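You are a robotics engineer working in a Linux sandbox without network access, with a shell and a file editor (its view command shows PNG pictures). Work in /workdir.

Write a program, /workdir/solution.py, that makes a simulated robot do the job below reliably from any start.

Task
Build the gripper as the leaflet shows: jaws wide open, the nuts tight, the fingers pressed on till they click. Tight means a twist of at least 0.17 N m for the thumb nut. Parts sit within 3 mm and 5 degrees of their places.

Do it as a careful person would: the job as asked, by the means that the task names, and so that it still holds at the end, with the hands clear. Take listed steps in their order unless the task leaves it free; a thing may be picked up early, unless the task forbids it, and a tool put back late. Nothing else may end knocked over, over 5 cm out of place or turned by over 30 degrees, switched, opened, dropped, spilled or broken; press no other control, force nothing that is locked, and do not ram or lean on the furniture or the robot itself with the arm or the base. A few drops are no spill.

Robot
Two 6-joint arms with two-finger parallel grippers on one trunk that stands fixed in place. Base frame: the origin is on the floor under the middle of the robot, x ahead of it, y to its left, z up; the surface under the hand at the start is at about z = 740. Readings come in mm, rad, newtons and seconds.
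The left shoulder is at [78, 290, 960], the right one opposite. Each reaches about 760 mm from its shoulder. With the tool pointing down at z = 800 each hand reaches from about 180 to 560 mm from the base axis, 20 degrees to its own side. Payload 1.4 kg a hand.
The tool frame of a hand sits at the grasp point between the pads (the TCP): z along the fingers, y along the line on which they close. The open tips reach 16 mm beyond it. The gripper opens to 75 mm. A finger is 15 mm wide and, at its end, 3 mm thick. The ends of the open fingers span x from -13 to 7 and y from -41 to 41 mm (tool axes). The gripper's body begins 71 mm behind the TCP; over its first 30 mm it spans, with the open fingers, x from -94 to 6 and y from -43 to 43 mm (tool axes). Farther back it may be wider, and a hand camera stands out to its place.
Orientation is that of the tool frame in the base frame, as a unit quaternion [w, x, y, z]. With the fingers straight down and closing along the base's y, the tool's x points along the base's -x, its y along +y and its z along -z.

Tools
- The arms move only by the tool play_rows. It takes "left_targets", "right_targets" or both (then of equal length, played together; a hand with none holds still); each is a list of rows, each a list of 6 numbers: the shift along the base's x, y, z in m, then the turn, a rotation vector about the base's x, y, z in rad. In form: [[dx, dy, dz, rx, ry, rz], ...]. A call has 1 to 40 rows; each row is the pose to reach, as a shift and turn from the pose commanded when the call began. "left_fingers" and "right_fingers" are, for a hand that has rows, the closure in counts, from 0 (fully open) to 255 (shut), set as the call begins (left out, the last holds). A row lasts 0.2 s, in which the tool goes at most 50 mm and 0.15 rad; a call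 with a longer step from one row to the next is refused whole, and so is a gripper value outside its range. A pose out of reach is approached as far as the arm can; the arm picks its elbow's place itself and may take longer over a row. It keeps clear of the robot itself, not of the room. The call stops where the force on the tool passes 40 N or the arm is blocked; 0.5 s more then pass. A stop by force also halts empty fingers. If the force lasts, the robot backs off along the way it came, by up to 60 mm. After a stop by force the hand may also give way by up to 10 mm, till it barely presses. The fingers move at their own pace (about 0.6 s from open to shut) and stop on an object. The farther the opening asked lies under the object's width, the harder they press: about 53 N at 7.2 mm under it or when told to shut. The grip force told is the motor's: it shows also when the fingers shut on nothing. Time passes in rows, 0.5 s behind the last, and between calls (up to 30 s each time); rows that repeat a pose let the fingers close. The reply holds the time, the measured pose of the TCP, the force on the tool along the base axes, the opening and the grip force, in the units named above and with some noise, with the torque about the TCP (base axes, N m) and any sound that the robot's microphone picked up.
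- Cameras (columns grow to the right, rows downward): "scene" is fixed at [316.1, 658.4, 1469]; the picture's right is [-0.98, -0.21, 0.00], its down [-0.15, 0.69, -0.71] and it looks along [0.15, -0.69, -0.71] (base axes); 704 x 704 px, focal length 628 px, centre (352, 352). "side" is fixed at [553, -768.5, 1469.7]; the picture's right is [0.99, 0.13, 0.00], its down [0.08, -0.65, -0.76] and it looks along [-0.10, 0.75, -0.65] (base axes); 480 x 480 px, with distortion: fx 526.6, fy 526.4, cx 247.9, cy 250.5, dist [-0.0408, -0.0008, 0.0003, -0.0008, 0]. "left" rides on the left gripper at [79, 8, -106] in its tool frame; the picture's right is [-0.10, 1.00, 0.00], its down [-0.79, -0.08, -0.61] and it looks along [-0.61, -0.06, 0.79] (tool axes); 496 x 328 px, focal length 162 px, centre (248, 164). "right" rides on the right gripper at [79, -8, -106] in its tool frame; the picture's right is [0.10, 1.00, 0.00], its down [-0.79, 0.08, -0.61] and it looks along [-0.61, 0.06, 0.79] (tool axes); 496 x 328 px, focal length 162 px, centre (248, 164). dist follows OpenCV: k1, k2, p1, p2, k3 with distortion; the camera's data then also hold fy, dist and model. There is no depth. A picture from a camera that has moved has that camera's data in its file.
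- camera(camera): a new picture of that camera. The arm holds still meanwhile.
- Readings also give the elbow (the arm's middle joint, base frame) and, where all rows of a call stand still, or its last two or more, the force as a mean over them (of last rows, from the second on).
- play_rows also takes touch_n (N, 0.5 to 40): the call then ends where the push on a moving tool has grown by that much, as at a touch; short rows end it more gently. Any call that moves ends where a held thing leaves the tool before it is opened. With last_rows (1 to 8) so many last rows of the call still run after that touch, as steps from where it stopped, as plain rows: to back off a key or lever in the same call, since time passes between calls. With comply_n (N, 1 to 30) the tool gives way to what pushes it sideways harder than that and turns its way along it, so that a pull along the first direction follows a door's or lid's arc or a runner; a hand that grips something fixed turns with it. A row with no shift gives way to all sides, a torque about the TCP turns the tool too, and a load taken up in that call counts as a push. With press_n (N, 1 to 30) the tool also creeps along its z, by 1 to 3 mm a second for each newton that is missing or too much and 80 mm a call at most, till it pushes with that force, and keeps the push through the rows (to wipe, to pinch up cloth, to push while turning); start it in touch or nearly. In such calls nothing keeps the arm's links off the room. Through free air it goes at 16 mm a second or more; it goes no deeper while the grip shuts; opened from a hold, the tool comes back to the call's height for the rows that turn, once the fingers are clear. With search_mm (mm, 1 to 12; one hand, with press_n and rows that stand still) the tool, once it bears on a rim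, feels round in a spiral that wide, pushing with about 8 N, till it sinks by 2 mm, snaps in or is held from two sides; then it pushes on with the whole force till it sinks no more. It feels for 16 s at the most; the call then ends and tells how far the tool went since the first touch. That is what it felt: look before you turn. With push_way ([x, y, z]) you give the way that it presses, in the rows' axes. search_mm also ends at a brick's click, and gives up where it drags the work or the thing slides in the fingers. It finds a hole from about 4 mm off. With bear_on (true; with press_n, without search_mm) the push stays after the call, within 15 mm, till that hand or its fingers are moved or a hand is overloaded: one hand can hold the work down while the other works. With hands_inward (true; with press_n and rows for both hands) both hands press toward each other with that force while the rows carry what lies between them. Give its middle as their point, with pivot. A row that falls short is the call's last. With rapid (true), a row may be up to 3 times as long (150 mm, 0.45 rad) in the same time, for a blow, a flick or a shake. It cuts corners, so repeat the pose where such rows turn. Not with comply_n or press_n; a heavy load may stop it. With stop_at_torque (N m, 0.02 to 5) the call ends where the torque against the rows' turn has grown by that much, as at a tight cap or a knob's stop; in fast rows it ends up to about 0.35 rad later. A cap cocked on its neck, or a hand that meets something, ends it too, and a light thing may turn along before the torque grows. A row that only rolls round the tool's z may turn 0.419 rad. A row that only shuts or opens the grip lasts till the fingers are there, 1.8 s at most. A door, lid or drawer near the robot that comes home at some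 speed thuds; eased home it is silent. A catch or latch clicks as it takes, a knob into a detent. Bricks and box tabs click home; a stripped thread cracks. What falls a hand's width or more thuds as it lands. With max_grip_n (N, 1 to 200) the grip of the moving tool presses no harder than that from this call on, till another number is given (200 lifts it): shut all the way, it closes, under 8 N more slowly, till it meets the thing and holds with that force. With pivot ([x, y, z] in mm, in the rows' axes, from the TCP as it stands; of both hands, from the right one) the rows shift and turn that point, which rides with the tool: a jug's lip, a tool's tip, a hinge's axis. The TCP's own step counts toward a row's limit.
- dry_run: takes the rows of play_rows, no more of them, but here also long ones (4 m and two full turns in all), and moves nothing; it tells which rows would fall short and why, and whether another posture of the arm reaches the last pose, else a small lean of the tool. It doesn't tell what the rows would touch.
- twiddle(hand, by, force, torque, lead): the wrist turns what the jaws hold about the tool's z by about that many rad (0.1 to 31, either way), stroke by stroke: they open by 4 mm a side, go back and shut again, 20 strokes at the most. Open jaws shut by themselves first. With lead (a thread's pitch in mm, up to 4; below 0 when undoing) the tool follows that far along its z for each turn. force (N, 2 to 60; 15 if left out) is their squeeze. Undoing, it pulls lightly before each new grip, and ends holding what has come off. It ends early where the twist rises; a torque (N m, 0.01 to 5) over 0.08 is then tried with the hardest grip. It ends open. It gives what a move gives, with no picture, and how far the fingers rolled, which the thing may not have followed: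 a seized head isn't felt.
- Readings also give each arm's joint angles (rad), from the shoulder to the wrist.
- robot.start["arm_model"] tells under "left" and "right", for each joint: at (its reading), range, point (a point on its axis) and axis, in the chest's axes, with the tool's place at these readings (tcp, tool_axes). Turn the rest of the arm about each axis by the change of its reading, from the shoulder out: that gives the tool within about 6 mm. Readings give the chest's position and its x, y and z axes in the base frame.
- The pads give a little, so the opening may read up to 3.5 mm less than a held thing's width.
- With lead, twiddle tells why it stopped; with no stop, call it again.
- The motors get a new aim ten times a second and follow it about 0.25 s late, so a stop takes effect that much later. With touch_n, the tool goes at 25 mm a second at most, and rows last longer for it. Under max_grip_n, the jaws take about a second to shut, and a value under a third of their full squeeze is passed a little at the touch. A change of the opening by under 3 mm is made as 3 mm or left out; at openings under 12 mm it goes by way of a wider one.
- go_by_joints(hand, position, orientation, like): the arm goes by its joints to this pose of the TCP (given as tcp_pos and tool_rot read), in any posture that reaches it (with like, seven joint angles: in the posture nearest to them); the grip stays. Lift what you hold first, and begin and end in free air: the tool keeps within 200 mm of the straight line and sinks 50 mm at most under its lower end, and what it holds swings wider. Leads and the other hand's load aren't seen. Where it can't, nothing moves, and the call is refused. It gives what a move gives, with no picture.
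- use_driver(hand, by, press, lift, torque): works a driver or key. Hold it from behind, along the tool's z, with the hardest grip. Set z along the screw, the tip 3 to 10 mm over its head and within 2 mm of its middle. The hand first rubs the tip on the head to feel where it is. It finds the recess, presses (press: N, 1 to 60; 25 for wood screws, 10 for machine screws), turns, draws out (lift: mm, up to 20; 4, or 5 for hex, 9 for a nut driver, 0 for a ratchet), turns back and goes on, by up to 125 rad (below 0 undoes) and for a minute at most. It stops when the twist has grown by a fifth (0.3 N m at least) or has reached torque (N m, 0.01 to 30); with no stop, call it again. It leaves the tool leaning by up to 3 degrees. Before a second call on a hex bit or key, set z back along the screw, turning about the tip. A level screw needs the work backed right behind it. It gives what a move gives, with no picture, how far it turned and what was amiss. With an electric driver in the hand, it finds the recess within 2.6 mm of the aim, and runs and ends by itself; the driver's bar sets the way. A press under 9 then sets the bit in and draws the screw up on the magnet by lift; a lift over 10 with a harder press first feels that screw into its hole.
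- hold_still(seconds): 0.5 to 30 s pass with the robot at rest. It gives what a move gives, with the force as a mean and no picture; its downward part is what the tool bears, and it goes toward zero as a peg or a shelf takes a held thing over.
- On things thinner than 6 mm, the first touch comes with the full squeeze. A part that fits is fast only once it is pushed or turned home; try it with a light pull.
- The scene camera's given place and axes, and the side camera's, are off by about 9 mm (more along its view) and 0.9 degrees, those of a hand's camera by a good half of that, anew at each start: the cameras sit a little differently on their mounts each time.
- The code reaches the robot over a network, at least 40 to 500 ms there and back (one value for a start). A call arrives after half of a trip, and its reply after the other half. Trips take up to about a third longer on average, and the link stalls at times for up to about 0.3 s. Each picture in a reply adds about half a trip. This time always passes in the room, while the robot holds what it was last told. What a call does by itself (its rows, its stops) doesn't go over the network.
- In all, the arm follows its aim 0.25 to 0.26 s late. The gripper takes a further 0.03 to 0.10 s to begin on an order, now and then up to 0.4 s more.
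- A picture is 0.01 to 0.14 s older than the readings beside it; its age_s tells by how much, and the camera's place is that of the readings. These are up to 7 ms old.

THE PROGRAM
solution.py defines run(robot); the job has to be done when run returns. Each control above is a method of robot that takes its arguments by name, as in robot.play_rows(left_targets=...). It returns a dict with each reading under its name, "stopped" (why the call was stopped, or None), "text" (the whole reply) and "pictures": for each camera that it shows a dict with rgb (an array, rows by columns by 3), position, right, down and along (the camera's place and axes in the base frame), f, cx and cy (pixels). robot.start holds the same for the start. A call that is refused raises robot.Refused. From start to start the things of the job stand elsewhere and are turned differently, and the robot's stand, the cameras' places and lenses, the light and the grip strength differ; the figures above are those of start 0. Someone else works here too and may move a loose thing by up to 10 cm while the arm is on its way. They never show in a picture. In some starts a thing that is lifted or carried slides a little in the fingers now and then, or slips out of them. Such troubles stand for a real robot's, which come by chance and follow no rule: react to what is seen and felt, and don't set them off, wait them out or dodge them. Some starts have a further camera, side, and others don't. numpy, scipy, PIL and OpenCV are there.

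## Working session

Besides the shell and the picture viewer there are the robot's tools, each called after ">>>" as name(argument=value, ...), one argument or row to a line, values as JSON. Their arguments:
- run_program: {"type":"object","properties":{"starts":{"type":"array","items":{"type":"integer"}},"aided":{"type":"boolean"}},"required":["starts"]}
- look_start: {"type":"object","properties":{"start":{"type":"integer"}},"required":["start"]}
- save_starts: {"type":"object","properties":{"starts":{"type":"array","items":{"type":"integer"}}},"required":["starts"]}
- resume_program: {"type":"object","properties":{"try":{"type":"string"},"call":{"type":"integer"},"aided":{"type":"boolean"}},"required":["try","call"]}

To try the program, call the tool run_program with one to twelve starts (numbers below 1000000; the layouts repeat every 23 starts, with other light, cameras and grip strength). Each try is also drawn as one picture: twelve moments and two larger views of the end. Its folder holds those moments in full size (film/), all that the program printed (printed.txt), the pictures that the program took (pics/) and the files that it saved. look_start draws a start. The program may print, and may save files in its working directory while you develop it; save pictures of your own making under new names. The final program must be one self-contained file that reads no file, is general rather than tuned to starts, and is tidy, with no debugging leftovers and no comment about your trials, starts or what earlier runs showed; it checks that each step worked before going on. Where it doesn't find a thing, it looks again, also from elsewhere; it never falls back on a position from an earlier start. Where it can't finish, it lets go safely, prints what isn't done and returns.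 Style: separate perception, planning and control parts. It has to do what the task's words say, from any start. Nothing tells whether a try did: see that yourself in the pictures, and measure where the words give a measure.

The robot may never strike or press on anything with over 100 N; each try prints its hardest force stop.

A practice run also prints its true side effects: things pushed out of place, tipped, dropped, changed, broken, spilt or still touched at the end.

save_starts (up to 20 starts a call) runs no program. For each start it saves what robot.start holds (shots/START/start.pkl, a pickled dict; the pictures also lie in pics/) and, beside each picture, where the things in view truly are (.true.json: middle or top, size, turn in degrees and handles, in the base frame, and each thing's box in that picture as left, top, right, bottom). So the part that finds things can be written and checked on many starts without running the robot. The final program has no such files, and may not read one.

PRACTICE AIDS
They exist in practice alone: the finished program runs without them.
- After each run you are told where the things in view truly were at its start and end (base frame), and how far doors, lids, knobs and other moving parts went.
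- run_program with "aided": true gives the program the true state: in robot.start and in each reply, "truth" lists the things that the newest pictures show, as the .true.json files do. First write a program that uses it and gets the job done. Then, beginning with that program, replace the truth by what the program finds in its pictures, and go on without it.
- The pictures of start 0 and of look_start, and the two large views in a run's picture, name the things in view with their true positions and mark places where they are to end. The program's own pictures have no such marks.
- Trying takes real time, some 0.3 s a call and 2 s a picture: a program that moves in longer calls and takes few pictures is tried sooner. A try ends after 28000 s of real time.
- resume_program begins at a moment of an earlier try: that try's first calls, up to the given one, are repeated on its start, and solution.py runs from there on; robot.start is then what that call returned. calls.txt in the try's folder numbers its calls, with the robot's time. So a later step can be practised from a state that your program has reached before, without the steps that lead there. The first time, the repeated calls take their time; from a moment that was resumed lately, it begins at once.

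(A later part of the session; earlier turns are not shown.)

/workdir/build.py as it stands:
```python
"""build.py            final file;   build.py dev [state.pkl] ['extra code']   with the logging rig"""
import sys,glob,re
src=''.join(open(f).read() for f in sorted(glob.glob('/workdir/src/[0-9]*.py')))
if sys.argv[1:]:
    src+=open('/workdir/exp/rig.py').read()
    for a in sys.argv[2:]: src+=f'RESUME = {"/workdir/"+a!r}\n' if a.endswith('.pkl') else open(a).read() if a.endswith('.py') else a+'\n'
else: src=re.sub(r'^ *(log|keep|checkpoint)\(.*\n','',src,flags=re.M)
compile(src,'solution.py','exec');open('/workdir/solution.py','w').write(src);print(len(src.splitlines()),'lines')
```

```bash
cd /workdir && cp -r src src_v10 && python3 build.py && wc -l solution.py && python3 undef.py; md5sum solution.py; grep -n "open(\|pickle\|truth\|imwrite\|\.save(" solution.py | head
```

```text
2579 lines
2579 solution.py
undefined set()
attrs {'SIZE', 'ORIGIN'}
unused {'_', 'run', '__len__'}
5db934b296440e42579009cfae7bae0e  solution.py
```

>>> run_program(
  starts=[140,141,142,143,144,145,146,147,148,149,150,151],
  aided=false,
)

```text
start 140: the program ran to its end; ended at 1737 s after 724 calls; force stops 0; side effects: none; picture: runs/031_start140/film.png
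truly, at the start (base frame, mm): gripper palm middle [531.0, 73.0, 760.0], turned -88.0 degrees; pinion middle [363.0, 137.0, 746.0], turned 63.0 degrees; toothed rack middle [637.0, 361.0, 757.0], turned -130.0 degrees; finger pad middle [434.0, 206.0, 753.0], turned 135.0 degrees; keeper strip middle [614.0, -184.0, 752.0], turned -100.0 degrees; toothed rack middle [298.0, 30.0, 757.0], turned -29.0 degrees; finger pad middle [655.0, 97.0, 753.0], turned 5.0 degrees; keeper strip middle [675.0, -195.0, 752.0], turned -100.0 degrees; guide wheel middle [534.0, -164.0, 746.0], turned 7.0 degrees; guide wheel middle [418.0, 127.0, 746.0], turned 12.0 degrees; guide wheel middle [284.0, -111.0, 746.0], turned -61.0 degrees; guide wheel middle [251.0, -315.0, 746.0], turned 74.0 degrees; gripper finger middle [476.0, 309.0, 750.0], turned 144.0 degrees; gripper finger middle [582.0, 243.0, 750.0], turned 86.0 degrees; thumb nut middle [492.0, 206.0, 747.0], turned 13.0 degrees; thumb nut middle [645.0, 43.0, 747.0], turned 14.0 degrees
truly, at the end (base frame, mm): gripper palm middle [349.0, 0.0, 760.0], turned 149.0 degrees; pinion middle [349.0, -1.0, 758.0], turned 58.0 degrees; toothed rack middle [370.0, 16.0, 770.0], turned 149.0 degrees; finger pad middle [301.0, 28.0, 824.0], turned 149.0 degrees; keeper strip middle [325.0, -40.0, 768.0], turned -31.0 degrees; toothed rack middle [328.0, -17.0, 770.0], turned -31.0 degrees; finger pad middle [397.0, -29.0, 824.0], turned -31.0 degrees; keeper strip middle [373.0, 39.0, 768.0], turned 149.0 degrees; guide wheel middle [348.0, -54.0, 758.0], turned 8.0 degrees; guide wheel middle [396.0, 25.0, 758.0], turned 9.0 degrees; guide wheel middle [350.0, 53.0, 758.0], turned -45.0 degrees; guide wheel middle [302.0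, -26.0, 758.0], turned 107.0 degrees; gripper finger middle [295.0, 17.0, 803.0], turned -31.0 degrees; gripper finger middle [403.0, -18.0, 803.0], turned 150.0 degrees; thumb nut middle [350.0, 53.0, 778.0], turned 55.0 degrees; thumb nut middle [396.0, 25.0, 778.0], turned 22.0 degrees
The gripper is built.

start 141: the program ran to its end; ended at 1845 s after 640 calls; force stops 0; side effects: none; picture: runs/031_start141/film.png
truly, at the start (base frame, mm): gripper palm middle [346.0, 68.0, 760.0], turned 115.0 degrees; pinion middle [686.0, -38.0, 746.0], turned 114.0 degrees; toothed rack middle [620.0, 256.0, 757.0], turned 32.0 degrees; finger pad middle [468.0, 259.0, 753.0], turned 78.0 degrees; keeper strip middle [506.0, -174.0, 752.0], turned -102.0 degrees; toothed rack middle [386.0, 435.0, 757.0], turned -172.0 degrees; finger pad middle [579.0, 27.0, 753.0], turned -158.0 degrees; keeper strip middle [566.0, -187.0, 752.0], turned -102.0 degrees; guide wheel middle [364.0, -98.0, 746.0], turned -42.0 degrees; guide wheel middle [483.0, -6.0, 746.0], turned 60.0 degrees; guide wheel middle [672.0, -197.0, 746.0], turned -150.0 degrees; guide wheel middle [537.0, -56.0, 746.0], turned -101.0 degrees; gripper finger middle [539.0, 130.0, 750.0], turned 27.0 degrees; gripper finger middle [681.0, 36.0, 750.0], turned -164.0 degrees; thumb nut middle [628.0, -380.0, 747.0], turned 79.0 degrees; thumb nut middle [255.0, -152.0, 747.0], turned 79.0 degrees
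truly, at the end (base frame, mm): gripper palm middle [395.0, 325.0, 760.0], turned 104.0 degrees; pinion middle [395.0, 325.0, 758.0], turned 73.0 degrees; toothed rack middle [369.0, 327.0, 769.0], turned -75.0 degrees; finger pad middle [296.0, 385.0, 753.0], turned -75.0 degrees; keeper strip middle [350.0, 313.0, 768.0], turned -76.0 degrees; toothed rack middle [421.0, 322.0, 769.0], turned 104.0 degrees; finger pad middle [630.0, 58.0, 753.0], turned -173.0 degrees; keeper strip middle [440.0, 336.0, 768.0], turned -76.0 degrees; guide wheel middle [357.0, 287.0, 758.0], turned 3.0 degrees; guide wheel middle [343.0, 339.0, 758.0], turned 163.0 degrees; guide wheel middle [433.0, 362.0, 758.0], turned -91.0 degrees; guide wheel middle [447.0, 310.0, 758.0], turned 111.0 degrees; gripper finger middle [384.0, 447.0, 750.0], turned 46.0 degrees; gripper finger middle [681.0, 38.0, 750.0], turned -170.0 degrees; thumb nut middle [404.0, 331.0, 772.0], turned -110.0 degrees; thumb nut middle [343.0, 339.0, 778.0], turned 135.0 degrees
Trouble with the rack: the rack slipped out
Trouble with the nut: the palm is not seen
Trouble with the nut: the jaws did not shut on the nut as they should
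Trouble with the nut: the palm is not seen
Trouble with the nut: the nut cannot be reached
Trouble with the nut: the nut cannot be reached
Trouble with the nut: the nut cannot be reached
Trouble with the nut: the hand did not get where it was sent
Trouble with the nut: the nut cannot be reached
Trouble with the nut: the jaws did not get around the nut
Trouble with the nut: the spot is not free
Trouble with the nut: the spot is not free
Trouble with the nut: the spot is not free
Trouble with the nut: the spot is not free
Trouble with the nut: the jaws did not shut on the nut as they should
Trouble with the nut: the spot is not free
Trouble with the nut: the spot is not free
Trouble with the nut: the spot is not free
Trouble while letting go: Trouble('the spot is not free')
Trouble while letting go: Trouble('the spot is not free')
Not done: nut, finger, pad, last look

start 142: the program ran to its end; ended at 1822 s after 769 calls; force stops 0; side effects: none; picture: runs/031_start142/film.png
truly, at the start (base frame, mm): gripper palm middle [503.0, 34.0, 760.0], turned 7.0 degrees; pinion middle [408.0, -321.0, 746.0], turned 151.0 degrees; toothed rack middle [496.0, 528.0, 757.0], turned -168.0 degrees; finger pad middle [621.0, 294.0, 753.0], turned 85.0 degrees; keeper strip middle [564.0, -131.0, 752.0], turned -92.0 degrees; toothed rack middle [316.0, 369.0, 757.0], turned 101.0 degrees; finger pad middle [452.0, 226.0, 753.0], turned -16.0 degrees; keeper strip middle [626.0, -133.0, 752.0], turned -92.0 degrees; guide wheel middle [394.0, -78.0, 746.0], turned 3.0 degrees; guide wheel middle [429.0, -131.0, 746.0], turned -64.0 degrees; guide wheel middle [439.0, -180.0, 746.0], turned -13.0 degrees; guide wheel middle [483.0, -176.0, 746.0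], turned 95.0 degrees; gripper finger middle [530.0, 264.0, 750.0], turned 4.0 degrees; gripper finger middle [656.0, 117.0, 750.0], turned 25.0 degrees; thumb nut middle [501.0, -260.0, 747.0], turned 50.0 degrees; thumb nut middle [667.0, 206.0, 747.0], turned -127.0 degrees
truly, at the end (base frame, mm): gripper palm middle [377.0, 44.0, 760.0], turned -88.0 degrees; pinion middle [377.0, 44.0, 758.0], turned -116.0 degrees; toothed rack middle [352.0, 52.0, 770.0], turned -87.0 degrees; finger pad middle [380.0, -11.0, 824.0], turned 92.0 degrees; keeper strip middle [331.0, 42.0, 768.0], turned 92.0 degrees; toothed rack middle [403.0, 36.0, 770.0], turned 93.0 degrees; finger pad middle [374.0, 99.0, 824.0], turned -87.0 degrees; keeper strip middle [423.0, 46.0, 768.0], turned -88.0 degrees; guide wheel middle [329.0, 69.0, 758.0], turned 60.0 degrees; guide wheel middle [425.0, 19.0, 758.0], turned -3.0 degrees; guide wheel middle [332.0, 15.0, 758.0], turned 36.0 degrees; guide wheel middle [423.0, 73.0, 758.0], turned 159.0 degrees; gripper finger middle [392.0, -11.0, 803.0], turned 92.0 degrees; gripper finger middle [362.0, 98.0, 803.0], turned -87.0 degrees; thumb nut middle [330.0, 69.0, 778.0], turned 163.0 degrees; thumb nut middle [422.0, 73.0, 778.0], turned -64.0 degrees
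The gripper is built.

start 143: the program ran to its end; ended at 1952 s after 831 calls; force stops 0; side effects: none; picture: runs/031_start143/film.png
truly, at the start (base frame, mm): gripper palm middle [387.0, -75.0, 760.0], turned -133.0 degrees; pinion middle [540.0, 114.0, 746.0], turned 20.0 degrees; toothed rack middle [330.0, 106.0, 757.0], turned 2.0 degrees; finger pad middle [266.0, 179.0, 753.0], turned 36.0 degrees; keeper strip middle [469.0, -320.0, 752.0], turned -105.0 degrees; toothed rack middle [423.0, 177.0, 757.0], turned -162.0 degrees; finger pad middle [454.0, 235.0, 753.0], turned -70.0 degrees; keeper strip middle [529.0, -336.0, 752.0], turned -105.0 degrees; guide wheel middle [599.0, 25.0, 746.0], turned 102.0 degrees; guide wheel middle [318.0, -351.0, 746.0], turned -163.0 degrees; guide wheel middle [740.0, -298.0, 746.0], turned -103.0 degrees; guide wheel middle [395.0, -411.0, 746.0], turned -89.0 degrees; gripper finger middle [536.0, 198.0, 750.0], turned -130.0 degrees; gripper finger middle [615.0, 178.0, 750.0], turned -127.0 degrees; thumb nut middle [616.0, -145.0, 747.0], turned 86.0 degrees; thumb nut middle [589.0, -489.0, 747.0], turned -23.0 degrees
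truly, at the end (base frame, mm): gripper palm middle [345.0, -7.0, 760.0], turned 178.0 degrees; pinion middle [345.0, -7.0, 758.0], turned -32.0 degrees; toothed rack middle [336.0, -31.0, 770.0], turned -2.0 degrees; finger pad middle [291.0, -6.0, 824.0], turned -3.0 degrees; keeper strip middle [344.0, -53.0, 768.0], turned 178.0 degrees; toothed rack middle [355.0, 18.0, 770.0], turned 179.0 degrees; finger pad middle [400.0, -7.0, 824.0], turned 178.0 degrees; keeper strip middle [346.0, 39.0, 768.0], turned 178.0 degrees; guide wheel middle [374.0, 39.0, 758.0], turned 98.0 degrees; guide wheel middle [317.0, -52.0, 758.0], turned -114.0 degrees; guide wheel middle [371.0, -54.0, 758.0], turned 6.0 degrees; guide wheel middle [320.0, 41.0, 758.0], turned -57.0 degrees; gripper finger middle [290.0, -18.0, 803.0], turned -2.0 degrees; gripper finger middle [401.0, 5.0, 803.0], turned 179.0 degrees; thumb nut middle [371.0, -54.0, 778.0], turned -172.0 degrees; thumb nut middle [317.0, -52.0, 778.0], turned 106.0 degrees
The gripper is built.

start 144: the program ran to its end; ended at 2071 s after 779 calls; force stops 0; side effects: none; picture: runs/031_start144/film.png
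truly, at the start (base frame, mm): gripper palm middle [515.0, -50.0, 760.0], turned -90.0 degrees; pinion middle [615.0, 16.0, 746.0], turned -168.0 degrees; toothed rack middle [384.0, 93.0, 757.0], turned -86.0 degrees; finger pad middle [673.0, 26.0, 753.0], turned 126.0 degrees; keeper strip middle [534.0, -291.0, 752.0], turned -97.0 degrees; toothed rack middle [578.0, 179.0, 757.0], turned 144.0 degrees; finger pad middle [415.0, 266.0, 753.0], turned -7.0 degrees; keeper strip middle [596.0, -299.0, 752.0], turned -97.0 degrees; guide wheel middle [386.0, -281.0, 746.0], turned 40.0 degrees; guide wheel middle [421.0, -32.0, 746.0], turned -145.0 degrees; guide wheel middle [468.0, -247.0, 746.0], turned -164.0 degrees; guide wheel middle [293.0, -356.0, 746.0], turned -41.0 degrees; gripper finger middle [553.0, -184.0, 750.0], turned -47.0 degrees; gripper finger middle [578.0, 280.0, 750.0], turned -151.0 degrees; thumb nut middle [294.0, -62.0, 747.0], turned 0.0 degrees; thumb nut middle [378.0, -180.0, 747.0], turned 39.0 degrees
truly, at the end (base frame, mm): gripper palm middle [354.0, 47.0, 760.0], turned 61.0 degrees; pinion middle [355.0, 47.0, 758.0], turned -148.0 degrees; toothed rack middle [337.0, 67.0, 770.0], turned -119.0 degrees; finger pad middle [380.0, 96.0, 824.0], turned 60.0 degrees; keeper strip middle [314.0, 69.0, 768.0], turned -119.0 degrees; toothed rack middle [372.0, 27.0, 770.0], turned 61.0 degrees; finger pad middle [328.0, -1.0, 824.0], turned -119.0 degrees; keeper strip middle [395.0, 25.0, 768.0], turned -119.0 degrees; guide wheel middle [382.0, 1.0, 758.0], turned 83.0 degrees; guide wheel middle [408.0, 48.0, 758.0], turned -130.0 degrees; guide wheel middle [327.0, 94.0, 758.0], turned -85.0 degrees; guide wheel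 middle [301.0, 47.0, 758.0], turned 39.0 degrees; gripper finger middle [339.0, -7.0, 803.0], turned 61.0 degrees; gripper finger middle [370.0, 101.0, 803.0], turned -120.0 degrees; thumb nut middle [382.0, 1.0, 778.0], turned 70.0 degrees; thumb nut middle [301.0, 46.0, 778.0], turned 154.0 degrees
Trouble with the rack: the rack slipped out
The gripper is built.

start 145: the program ran to its end; ended at 1660 s after 694 calls; force stops 0; side effects: none; picture: runs/031_start145/film.png
truly, at the start (base frame, mm): gripper palm middle [507.0, -119.0, 760.0], turned -89.0 degrees; pinion middle [597.0, -456.0, 746.0], turned 20.0 degrees; toothed rack middle [512.0, 141.0, 757.0], turned 100.0 degrees; finger pad middle [566.0, 55.0, 753.0], turned -15.0 degrees; keeper strip middle [516.0, -318.0, 752.0], turned -85.0 degrees; toothed rack middle [300.0, 176.0, 757.0], turned 162.0 degrees; finger pad middle [462.0, 196.0, 753.0], turned -74.0 degrees; keeper strip middle [578.0, -313.0, 752.0], turned -85.0 degrees; guide wheel middle [619.0, -79.0, 746.0], turned -78.0 degrees; guide wheel middle [540.0, -455.0, 746.0], turned -174.0 degrees; guide wheel middle [433.0, -424.0, 746.0], turned 59.0 degrees; guide wheel middle [443.0, -506.0, 746.0], turned -98.0 degrees; gripper finger middle [645.0, 258.0, 750.0], turned 132.0 degrees; gripper finger middle [624.0, -192.0, 750.0], turned -83.0 degrees; thumb nut middle [360.0, -48.0, 747.0], turned 25.0 degrees; thumb nut middle [350.0, -224.0, 747.0], turned -94.0 degrees
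truly, at the end (base frame, mm): gripper palm middle [352.0, 60.0, 760.0], turned 15.0 degrees; pinion middle [352.0, 60.0, 758.0], turned 74.0 degrees; toothed rack middle [349.0, 34.0, 770.0], turned 14.0 degrees; finger pad middle [406.0, 74.0, 824.0], turned 15.0 degrees; keeper strip middle [363.0, 15.0, 768.0], turned 15.0 degrees; toothed rack middle [355.0, 86.0, 770.0], turned -165.0 degrees; finger pad middle [298.0, 46.0, 824.0], turned -166.0 degrees; keeper strip middle [340.0, 104.0, 768.0], turned 15.0 degrees; guide wheel middle [366.0, 112.0, 758.0], turned -51.0 degrees; guide wheel middle [314.0, 98.0, 758.0], turned -129.0 degrees; guide wheel middle [337.0, 8.0, 758.0], turned 120.0 degrees; guide wheel middle [389.0, 22.0, 758.0], turned -52.0 degrees; gripper finger middle [402.0, 86.0, 803.0], turned -165.0 degrees; gripper finger middle [301.0, 34.0, 803.0], turned 15.0 degrees; thumb nut middle [366.0, 112.0, 778.0], turned 109.0 degrees; thumb nut middle [389.0, 22.0, 778.0], turned 3.0 degrees
The gripper is built.

start 146: the program ran to its end; ended at 1872 s after 735 calls; force stops 0; side effects: none; picture: runs/031_start146/film.png
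truly, at the start (base frame, mm): gripper palm middle [530.0, -5.0, 760.0], turned -83.0 degrees; pinion middle [349.0, -88.0, 746.0], turned -144.0 degrees; toothed rack middle [331.0, 152.0, 757.0], turned 175.0 degrees; finger pad middle [590.0, 194.0, 753.0], turned -17.0 degrees; keeper strip middle [533.0, -244.0, 752.0], turned -98.0 degrees; toothed rack middle [490.0, 215.0, 757.0], turned 47.0 degrees; finger pad middle [671.0, 10.0, 753.0], turned 109.0 degrees; keeper strip middle [594.0, -253.0, 752.0], turned -98.0 degrees; guide wheel middle [675.0, -46.0, 746.0], turned 166.0 degrees; guide wheel middle [340.0, 51.0, 746.0], turned 139.0 degrees; guide wheel middle [539.0, -148.0, 746.0], turned 58.0 degrees; guide wheel middle [564.0, -492.0, 746.0], turned 0.0 degrees; gripper finger middle [538.0, 355.0, 750.0], turned 144.0 degrees; gripper finger middle [659.0, 81.0, 750.0], turned -44.0 degrees; thumb nut middle [429.0, -21.0, 747.0], turned -10.0 degrees; thumb nut middle [677.0, -190.0, 747.0], turned -114.0 degrees
truly, at the end (base frame, mm): gripper palm middle [325.0, -7.0, 760.0], turned -89.0 degrees; pinion middle [325.0, -8.0, 758.0], turned -87.0 degrees; toothed rack middle [350.0, -16.0, 770.0], turned 91.0 degrees; finger pad middle [324.0, 48.0, 824.0], turned -89.0 degrees; keeper strip middle [278.0, -8.0, 768.0], turned -89.0 degrees; toothed rack middle [300.0, 1.0, 770.0], turned -89.0 degrees; finger pad middle [326.0, -62.0, 824.0], turned 91.0 degrees; keeper strip middle [371.0, -7.0, 768.0], turned 91.0 degrees; guide wheel middle [371.0, 20.0, 758.0], turned 125.0 degrees; guide wheel middle [278.0, 19.0, 758.0], turned 100.0 degrees; guide wheel middle [278.0, -35.0, 758.0], turned -166.0 degrees; guide wheel middle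 [372.0, -34.0, 758.0], turned -166.0 degrees; gripper finger middle [311.0, 47.0, 803.0], turned -89.0 degrees; gripper finger middle [338.0, -62.0, 803.0], turned 91.0 degrees; thumb nut middle [278.0, 19.0, 778.0], turned 90.0 degrees; thumb nut middle [371.0, 20.0, 778.0], turned -59.0 degrees
Trouble with the palm: the jaws did not shut on the wheel as they should
The gripper is built.

start 147: the program ran to its end; ended at 1862 s after 776 calls; force stops 0; side effects: none; picture: runs/031_start147/film.png
truly, at the start (base frame, mm): gripper palm middle [620.0, 15.0, 760.0], turned 179.0 degrees; pinion middle [436.0, -58.0, 746.0], turned 106.0 degrees; toothed rack middle [334.0, 125.0, 757.0], turned 117.0 degrees; finger pad middle [557.0, 213.0, 753.0], turned -140.0 degrees; keeper strip middle [530.0, -202.0, 752.0], turned -91.0 degrees; toothed rack middle [255.0, 258.0, 757.0], turned -175.0 degrees; finger pad middle [675.0, 164.0, 753.0], turned -94.0 degrees; keeper strip middle [592.0, -203.0, 752.0], turned -91.0 degrees; guide wheel middle [466.0, -390.0, 746.0], turned 112.0 degrees; guide wheel middle [590.0, -109.0, 746.0], turned -47.0 degrees; guide wheel middle [278.0, -250.0, 746.0], turned -104.0 degrees; guide wheel middle [455.0, -233.0, 746.0], turned 71.0 degrees; gripper finger middle [362.0, -13.0, 750.0], turned 150.0 degrees; gripper finger middle [442.0, 268.0, 750.0], turned -110.0 degrees; thumb nut middle [629.0, 194.0, 747.0], turned 157.0 degrees; thumb nut middle [783.0, -262.0, 747.0], turned -8.0 degrees
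truly, at the end (base frame, mm): gripper palm middle [338.0, -134.0, 760.0], turned 90.0 degrees; pinion middle [338.0, -135.0, 758.0], turned 149.0 degrees; toothed rack middle [363.0, -144.0, 770.0], turned 91.0 degrees; finger pad middle [337.0, -79.0, 824.0], turned 92.0 degrees; keeper strip middle [291.0, -135.0, 768.0], turned -90.0 degrees; toothed rack middle [314.0, -125.0, 770.0], turned -89.0 degrees; finger pad middle [339.0, -191.0, 824.0], turned -88.0 degrees; keeper strip middle [384.0, -134.0, 768.0], turned 90.0 degrees; guide wheel middle [292.0, -107.0, 758.0], turned -143.0 degrees; guide wheel middle [385.0, -162.0, 758.0], turned 12.0 degrees; guide wheel middle [292.0, -162.0, 758.0], turned -59.0 degrees; guide wheel middle [385.0, -108.0, 758.0], turned 130.0 degrees; gripper finger middle [351.0, -190.0, 803.0], turned 92.0 degrees; gripper finger middle [325.0, -79.0, 803.0], turned -89.0 degrees; thumb nut middle [292.0, -107.0, 778.0], turned 178.0 degrees; thumb nut middle [385.0, -162.0, 778.0], turned 99.0 degrees
Trouble with the palm: the palm slipped out
Trouble with the finger: the finger has slid in the jaws
The gripper is built.

start 148: the program ran to its end; ended at 2023 s after 797 calls; force stops 0; side effects: none; picture: runs/031_start148/film.png
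truly, at the start (base frame, mm): gripper palm middle [523.0, 113.0, 760.0], turned -93.0 degrees; pinion middle [326.0, 154.0, 746.0], turned -134.0 degrees; toothed rack middle [663.0, 133.0, 757.0], turned 167.0 degrees; finger pad middle [496.0, 439.0, 753.0], turned -47.0 degrees; keeper strip middle [474.0, -137.0, 752.0], turned -67.0 degrees; toothed rack middle [361.0, 325.0, 757.0], turned -166.0 degrees; finger pad middle [585.0, 363.0, 753.0], turned 19.0 degrees; keeper strip middle [531.0, -112.0, 752.0], turned -67.0 degrees; guide wheel middle [422.0, 190.0, 746.0], turned 123.0 degrees; guide wheel middle [480.0, -293.0, 746.0], turned -116.0 degrees; guide wheel middle [444.0, -243.0, 746.0], turned 41.0 degrees; guide wheel middle [436.0, -344.0, 746.0], turned -16.0 degrees; gripper finger middle [635.0, -41.0, 750.0], turned -110.0 degrees; gripper finger middle [505.0, 305.0, 750.0], turned 125.0 degrees; thumb nut middle [372.0, -221.0, 747.0], turned -112.0 degrees; thumb nut middle [307.0, 19.0, 747.0], turned 57.0 degrees
truly, at the end (base frame, mm): gripper palm middle [346.0, 0.0, 760.0], turned -105.0 degrees; pinion middle [346.0, 0.0, 758.0], turned -136.0 degrees; toothed rack middle [324.0, 16.0, 770.0], turned -104.0 degrees; finger pad middle [359.0, 54.0, 824.0], turned -104.0 degrees; keeper strip middle [301.0, 12.0, 768.0], turned -105.0 degrees; toothed rack middle [367.0, -15.0, 770.0], turned 76.0 degrees; finger pad middle [332.0, -53.0, 824.0], turned -104.0 degrees; keeper strip middle [390.0, -11.0, 768.0], turned -105.0 degrees; guide wheel middle [307.0, 38.0, 758.0], turned 69.0 degrees; guide wheel middle [398.0, 15.0, 758.0], turned -40.0 degrees; guide wheel middle [384.0, -38.0, 758.0], turned 85.0 degrees;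 guide wheel middle [294.0, -14.0, 758.0], turned 46.0 degrees; gripper finger middle [344.0, -57.0, 803.0], turned 76.0 degrees; gripper finger middle [347.0, 57.0, 803.0], turned -105.0 degrees; thumb nut middle [308.0, 38.0, 778.0], turned 4.0 degrees; thumb nut middle [384.0, -38.0, 778.0], turned 113.0 degrees
Trouble with the rack: the rack slipped out
Trouble with the rack: the jaws did not shut on the rack as they should
Trouble with the keeper: the keeper did not enter
The gripper is built.

start 149: the program ran to its end; ended at 2352 s after 809 calls; force stops 0; side effects: none; picture: runs/031_start149/film.png
truly, at the start (base frame, mm): gripper palm middle [386.0, 45.0, 760.0], turned 58.0 degrees; pinion middle [571.0, -346.0, 746.0], turned -159.0 degrees; toothed rack middle [543.0, 167.0, 757.0], turned 98.0 degrees; finger pad middle [521.0, -17.0, 753.0], turned -51.0 degrees; keeper strip middle [544.0, -151.0, 752.0], turned -109.0 degrees; toothed rack middle [400.0, 357.0, 757.0], turned -91.0 degrees; finger pad middle [586.0, 320.0, 753.0], turned 152.0 degrees; keeper strip middle [603.0, -171.0, 752.0], turned -109.0 degrees; guide wheel middle [444.0, -282.0, 746.0], turned 89.0 degrees; guide wheel middle [479.0, -192.0, 746.0], turned -64.0 degrees; guide wheel middle [341.0, -236.0, 746.0], turned -119.0 degrees; guide wheel middle [341.0, -106.0, 746.0], turned -92.0 degrees; gripper finger middle [644.0, 123.0, 750.0], turned -22.0 degrees; gripper finger middle [429.0, 234.0, 750.0], turned 5.0 degrees; thumb nut middle [430.0, -128.0, 747.0], turned -28.0 degrees; thumb nut middle [656.0, -27.0, 747.0], turned -24.0 degrees
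truly, at the end (base frame, mm): gripper palm middle [346.0, 0.0, 760.0], turned -30.0 degrees; pinion middle [346.0, 0.0, 758.0], turned 88.0 degrees; toothed rack middle [326.0, -17.0, 770.0], turned -30.0 degrees; finger pad middle [298.0, 27.0, 824.0], turned -29.0 degrees; keeper strip middle [323.0, -41.0, 768.0], turned 150.0 degrees; toothed rack middle [366.0, 16.0, 770.0], turned 149.0 degrees; finger pad middle [393.0, -28.0, 824.0], turned 149.0 degrees; keeper strip middle [369.0, 40.0, 768.0], turned 150.0 degrees; guide wheel middle [346.0, 54.0, 758.0], turned 88.0 degrees; guide wheel middle [346.0, -54.0, 758.0], turned -109.0 degrees; guide wheel middle [299.0, -27.0, 758.0], turned -132.0 degrees; guide wheel middle [393.0, 27.0, 758.0], turned -138.0 degrees; gripper finger middle [292.0, 17.0, 803.0], turned -29.0 degrees; gripper finger middle [400.0, -18.0, 803.0], turned 149.0 degrees; thumb nut middle [346.0, 54.0, 778.0], turned -37.0 degrees; thumb nut middle [393.0, 27.0, 778.0], turned -23.0 degrees
Trouble with the nut: the jaws did not shut on the nut as they should
Trouble with the nut: the jaws did not get around the nut
Trouble with the finger: the finger slipped out
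The gripper is built.

start 150: the program ran to its end; ended at 2176 s after 750 calls; force stops 0; side effects: none; picture: runs/031_start150/film.png
truly, at the start (base frame, mm): gripper palm middle [405.0, 88.0, 760.0], turned 177.0 degrees; pinion middle [569.0, -194.0, 746.0], turned 132.0 degrees; toothed rack middle [554.0, 446.0, 757.0], turned -35.0 degrees; finger pad middle [625.0, 315.0, 753.0], turned 141.0 degrees; keeper strip middle [569.0, -94.0, 752.0], turned -89.0 degrees; toothed rack middle [294.0, 358.0, 757.0], turned -179.0 degrees; finger pad middle [442.0, 211.0, 753.0], turned -113.0 degrees; keeper strip middle [631.0, -94.0, 752.0], turned -89.0 degrees; guide wheel middle [524.0, -252.0, 746.0], turned -8.0 degrees; guide wheel middle [410.0, -297.0, 746.0], turned -92.0 degrees; guide wheel middle [417.0, -111.0, 746.0], turned -130.0 degrees; guide wheel middle [411.0, -40.0, 746.0], turned -94.0 degrees; gripper finger middle [560.0, 149.0, 750.0], turned -141.0 degrees; gripper finger middle [416.0, 318.0, 750.0], turned 21.0 degrees; thumb nut middle [387.0, 227.0, 747.0], turned -129.0 degrees; thumb nut middle [785.0, -130.0, 747.0], turned -60.0 degrees
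truly, at the end (base frame, mm): gripper palm middle [345.0, 31.0, 760.0], turned -119.0 degrees; pinion middle [344.0, 31.0, 758.0], turned 61.0 degrees; toothed rack middle [327.0, 51.0, 770.0], turned -119.0 degrees; finger pad middle [318.0, -18.0, 823.0], turned -118.0 degrees; keeper strip middle [304.0, 54.0, 768.0], turned 61.0 degrees; toothed rack middle [361.0, 10.0, 770.0], turned 61.0 degrees; finger pad middle [371.0, 79.0, 824.0], turned -119.0 degrees; keeper strip middle [385.0, 8.0, 768.0], turned -119.0 degrees; guide wheel middle [398.0, 32.0, 758.0], turned 38.0 degrees; guide wheel middle [372.0, -16.0, 758.0], turned -50.0 degrees; guide wheel middle [317.0, 77.0, 758.0], turned -100.0 degrees; guide wheel middle [291.0, 30.0, 758.0], turned -83.0 degrees; gripper finger middle [361.0, 85.0, 803.0], turned -119.0 degrees; gripper finger middle [328.0, -24.0, 803.0], turned 62.0 degrees; thumb nut middle [291.0, 30.0, 778.0], turned -88.0 degrees; thumb nut middle [398.0, 32.0, 778.0], turned 172.0 degrees
The gripper is built.

start 151: the program ran to its end; ended at 1939 s after 789 calls; force stops 1, the hardest at 40 N; side effects: none; picture: runs/031_start151/film.png
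truly, at the start (base frame, mm): gripper palm middle [515.0, 50.0, 760.0], turned -90.0 degrees; pinion middle [628.0, -9.0, 746.0], turned 58.0 degrees; toothed rack middle [293.0, 136.0, 757.0], turned -12.0 degrees; finger pad middle [407.0, 377.0, 753.0], turned 110.0 degrees; keeper strip middle [539.0, -208.0, 752.0], turned -79.0 degrees; toothed rack middle [379.0, 36.0, 757.0], turned -126.0 degrees; finger pad middle [615.0, 156.0, 753.0], turned -56.0 degrees; keeper strip middle [599.0, -196.0, 752.0], turned -79.0 degrees; guide wheel middle [336.0, -51.0, 746.0], turned 42.0 degrees; guide wheel middle [476.0, -247.0, 746.0], turned 114.0 degrees; guide wheel middle [544.0, -106.0, 746.0], turned -4.0 degrees; guide wheel middle [766.0, -183.0, 746.0], turned 176.0 degrees; gripper finger middle [528.0, 291.0, 750.0], turned 59.0 degrees; gripper finger middle [536.0, 196.0, 750.0], turned 70.0 degrees; thumb nut middle [390.0, -147.0, 747.0], turned -54.0 degrees; thumb nut middle [614.0, -293.0, 747.0], turned 180.0 degrees
truly, at the end (base frame, mm): gripper palm middle [353.0, 0.0, 760.0], turned 166.0 degrees; pinion middle [353.0, 0.0, 758.0], turned 76.0 degrees; toothed rack middle [339.0, -21.0, 770.0], turned -14.0 degrees; finger pad middle [300.0, 13.0, 824.0], turned -13.0 degrees; keeper strip middle [342.0, -45.0, 768.0], turned -14.0 degrees; toothed rack middle [368.0, 21.0, 770.0], turned 166.0 degrees; finger pad middle [407.0, -13.0, 824.0], turned -13.0 degrees; keeper strip middle [364.0, 44.0, 768.0], turned -14.0 degrees; guide wheel middle [338.0, 52.0, 758.0], turned 37.0 degrees; guide wheel middle [316.0, -39.0, 758.0], turned 129.0 degrees; guide wheel middle [390.0, 39.0, 758.0], turned 70.0 degrees; guide wheel middle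 [368.0, -52.0, 758.0], turned -159.0 degrees; gripper finger middle [297.0, 2.0, 803.0], turned -14.0 degrees; gripper finger middle [410.0, -1.0, 803.0], turned 167.0 degrees; thumb nut middle [316.0, -39.0, 778.0], turned 31.0 degrees; thumb nut middle [390.0, 38.0, 778.0], turned -67.0 degrees
Trouble with the pad: the pad has slid in the jaws
The gripper is built.
```

View /workdir/runs/031_start141/film.png

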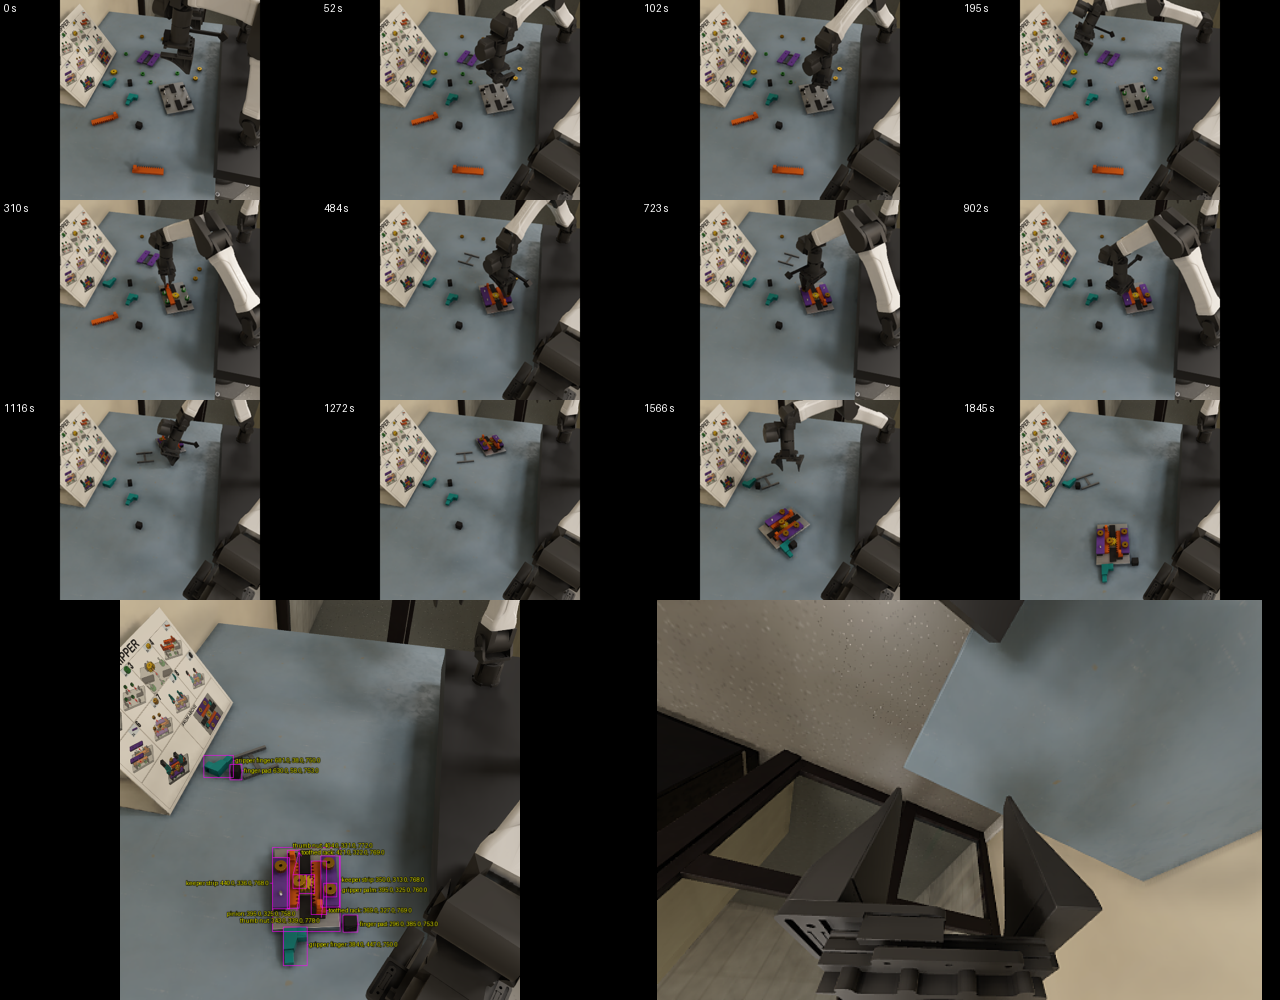

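```bash
cd /workdir; ls runs/031_start141; ls runs/031_start141/pics | wc -l
```

```text
calls.txt
film
film.png
pics
printed.txt
solution.py
294
```

```bash
cd /workdir && head -c 600 runs/031_start141/calls.txt; echo; wc -l runs/031_start141/calls.txt; awk 'NR>=400 && NR<=520' runs/031_start141/calls.txt | cut -c1-170
```

```text
1 2.2 s go_by_joints
2 6.5 s play_rows
3 9.3 s go_by_joints
4 13.6 s play_rows
5 13.8 s camera
6 20.2 s play_rows
7 20.5 s camera
8 24.3 s play_rows
9 24.6 s camera
10 30.2 s play_rows
11 30.4 s camera
12 33.7 s play_rows
13 34.0 s camera
14 38.3 s play_rows
15 38.6 s camera
16 40.8 s play_rows
17 41.0 s camera
18 47.0 s play_rows
19 52.2 s play_rows
20 52.5 s camera
21 56.4 s play_rows
22 56.6 s camera
23 62.3 s play_rows
24 62.6 s camera
25 66.6 s play_rows
26 66.9 s camera
27 69.6 s play_rows
28 69.9 s camera
29 73.1 s play_rows
30 73.4 s camera
31 78.8 s play_rows
32 79.0 s camera
33 80.2 
640 runs/031_start141/calls.txt
400 1102.7 s play_rows
401 1108.2 s play_rows
402 1108.5 s camera
403 1113.2 s play_rows
404 1114.8 s play_rows
405 1116.4 s play_rows
406 1117.8 s play_rows
407 1121.7 s play_rows
408 1122.0 s camera
409 1127.8 s play_rows
410 1129.3 s play_rows
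411 1130.9 s play_rows
412 1137.6 s play_rows
413 1137.8 s camera
414 1144.7 s play_rows
415 1146.0 s play_rows
416 1153.5 s play_rows
417 1153.8 s camera
418 1156.4 s play_rows
419 1157.9 s play_rows
420 1159.3 s play_rows
421 1160.7 s play_rows
422 1163.9 s play_rows
423 1164.2 s camera
424 1173.9 s play_rows
425 1174.1 s camera
426 1178.2 s play_rows
427 1178.5 s camera
428 1184.1 s play_rows
429 1184.4 s camera
430 1188.3 s play_rows
431 1188.5 s camera
432 1196.5 s play_rows
433 1196.7 s camera
434 1205.5 s play_rows
435 1205.7 s camera
436 1215.2 s play_rows
437 1223.5 s play_rows
438 1223.8 s camera
439 1226.9 s play_rows
440 1227.1 s camera
441 1229.4 s play_rows
442 1229.7 s camera
443 1238.6 s play_rows
444 1238.9 s camera
445 1244.1 s camera
446 1272.4 s camera
447 1277.9 s play_rows
448 1278.2 s camera
449 1288.8 s play_rows
450 1291.7 s play_rows
451 1291.9 s camera
452 1295.0 s play_rows
453 1295.3 s camera
454 1300.8 s play_rows
455 1305.7 s play_rows
456 1305.9 s camera
457 1313.9 s play_rows
458 1315.5 s play_rows
459 1316.9 s play_rows
460 1320.7 s play_rows
461 1321.0 s camera
462 1325.6 s play_rows
463 1327.2 s play_rows
464 1328.8 s play_rows
465 1330.2 s play_rows
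466 1333.5 s play_rows
467 1334.9 s play_rows
468 1336.3 s play_rows
469 1339.7 s play_rows
470 1340.0 s camera
471 1343.8 s play_rows
472 1344.1 s camera
473 1351.4 s play_rows
474 1351.7 s camera
475 1366.2 s play_rows
476 1366.5 s camera
477 1369.7 s play_rows
478 1370.0 s camera
479 1376.6 s play_rows
480 1376.9 s camera
481 1383.9 s play_rows
482 1384.1 s camera
483 1388.1 s play_rows
484 1389.6 s play_rows
485 1391.0 s play_rows
486 1397.3 s play_rows
487 1398.8 s play_rows
488 1400.2 s play_rows
489 1403.5 s play_rows
490 1403.8 s camera
491 1409.3 s play_rows
492 1410.9 s play_rows
493 1412.3 s play_rows
494 1413.7 s play_rows
495 1417.7 s play_rows
496 1419.1 s play_rows
497 1420.4 s play_rows
498 1429.9 s play_rows
499 1436.1 s play_rows
500 1436.4 s camera
501 1441.2 s play_rows
502 1444.0 s play_rows
503 1447.0 s play_rows
504 1449.8 s play_rows
505 1451.3 s play_rows
506 1452.9 s play_rows
507 1454.3 s play_rows
508 1463.1 s play_rows
509 1463.4 s camera
510 1469.4 s play_rows
511 1469.7 s camera
512 1476.5 s play_rows
513 1476.8 s camera
514 1486.1 s play_rows
515 1486.3 s camera
516 1496.8 s play_rows
517 1502.8 s play_rows
518 1503.1 s camera
519 1512.0 s play_rows
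520 1512.3 s camera
```

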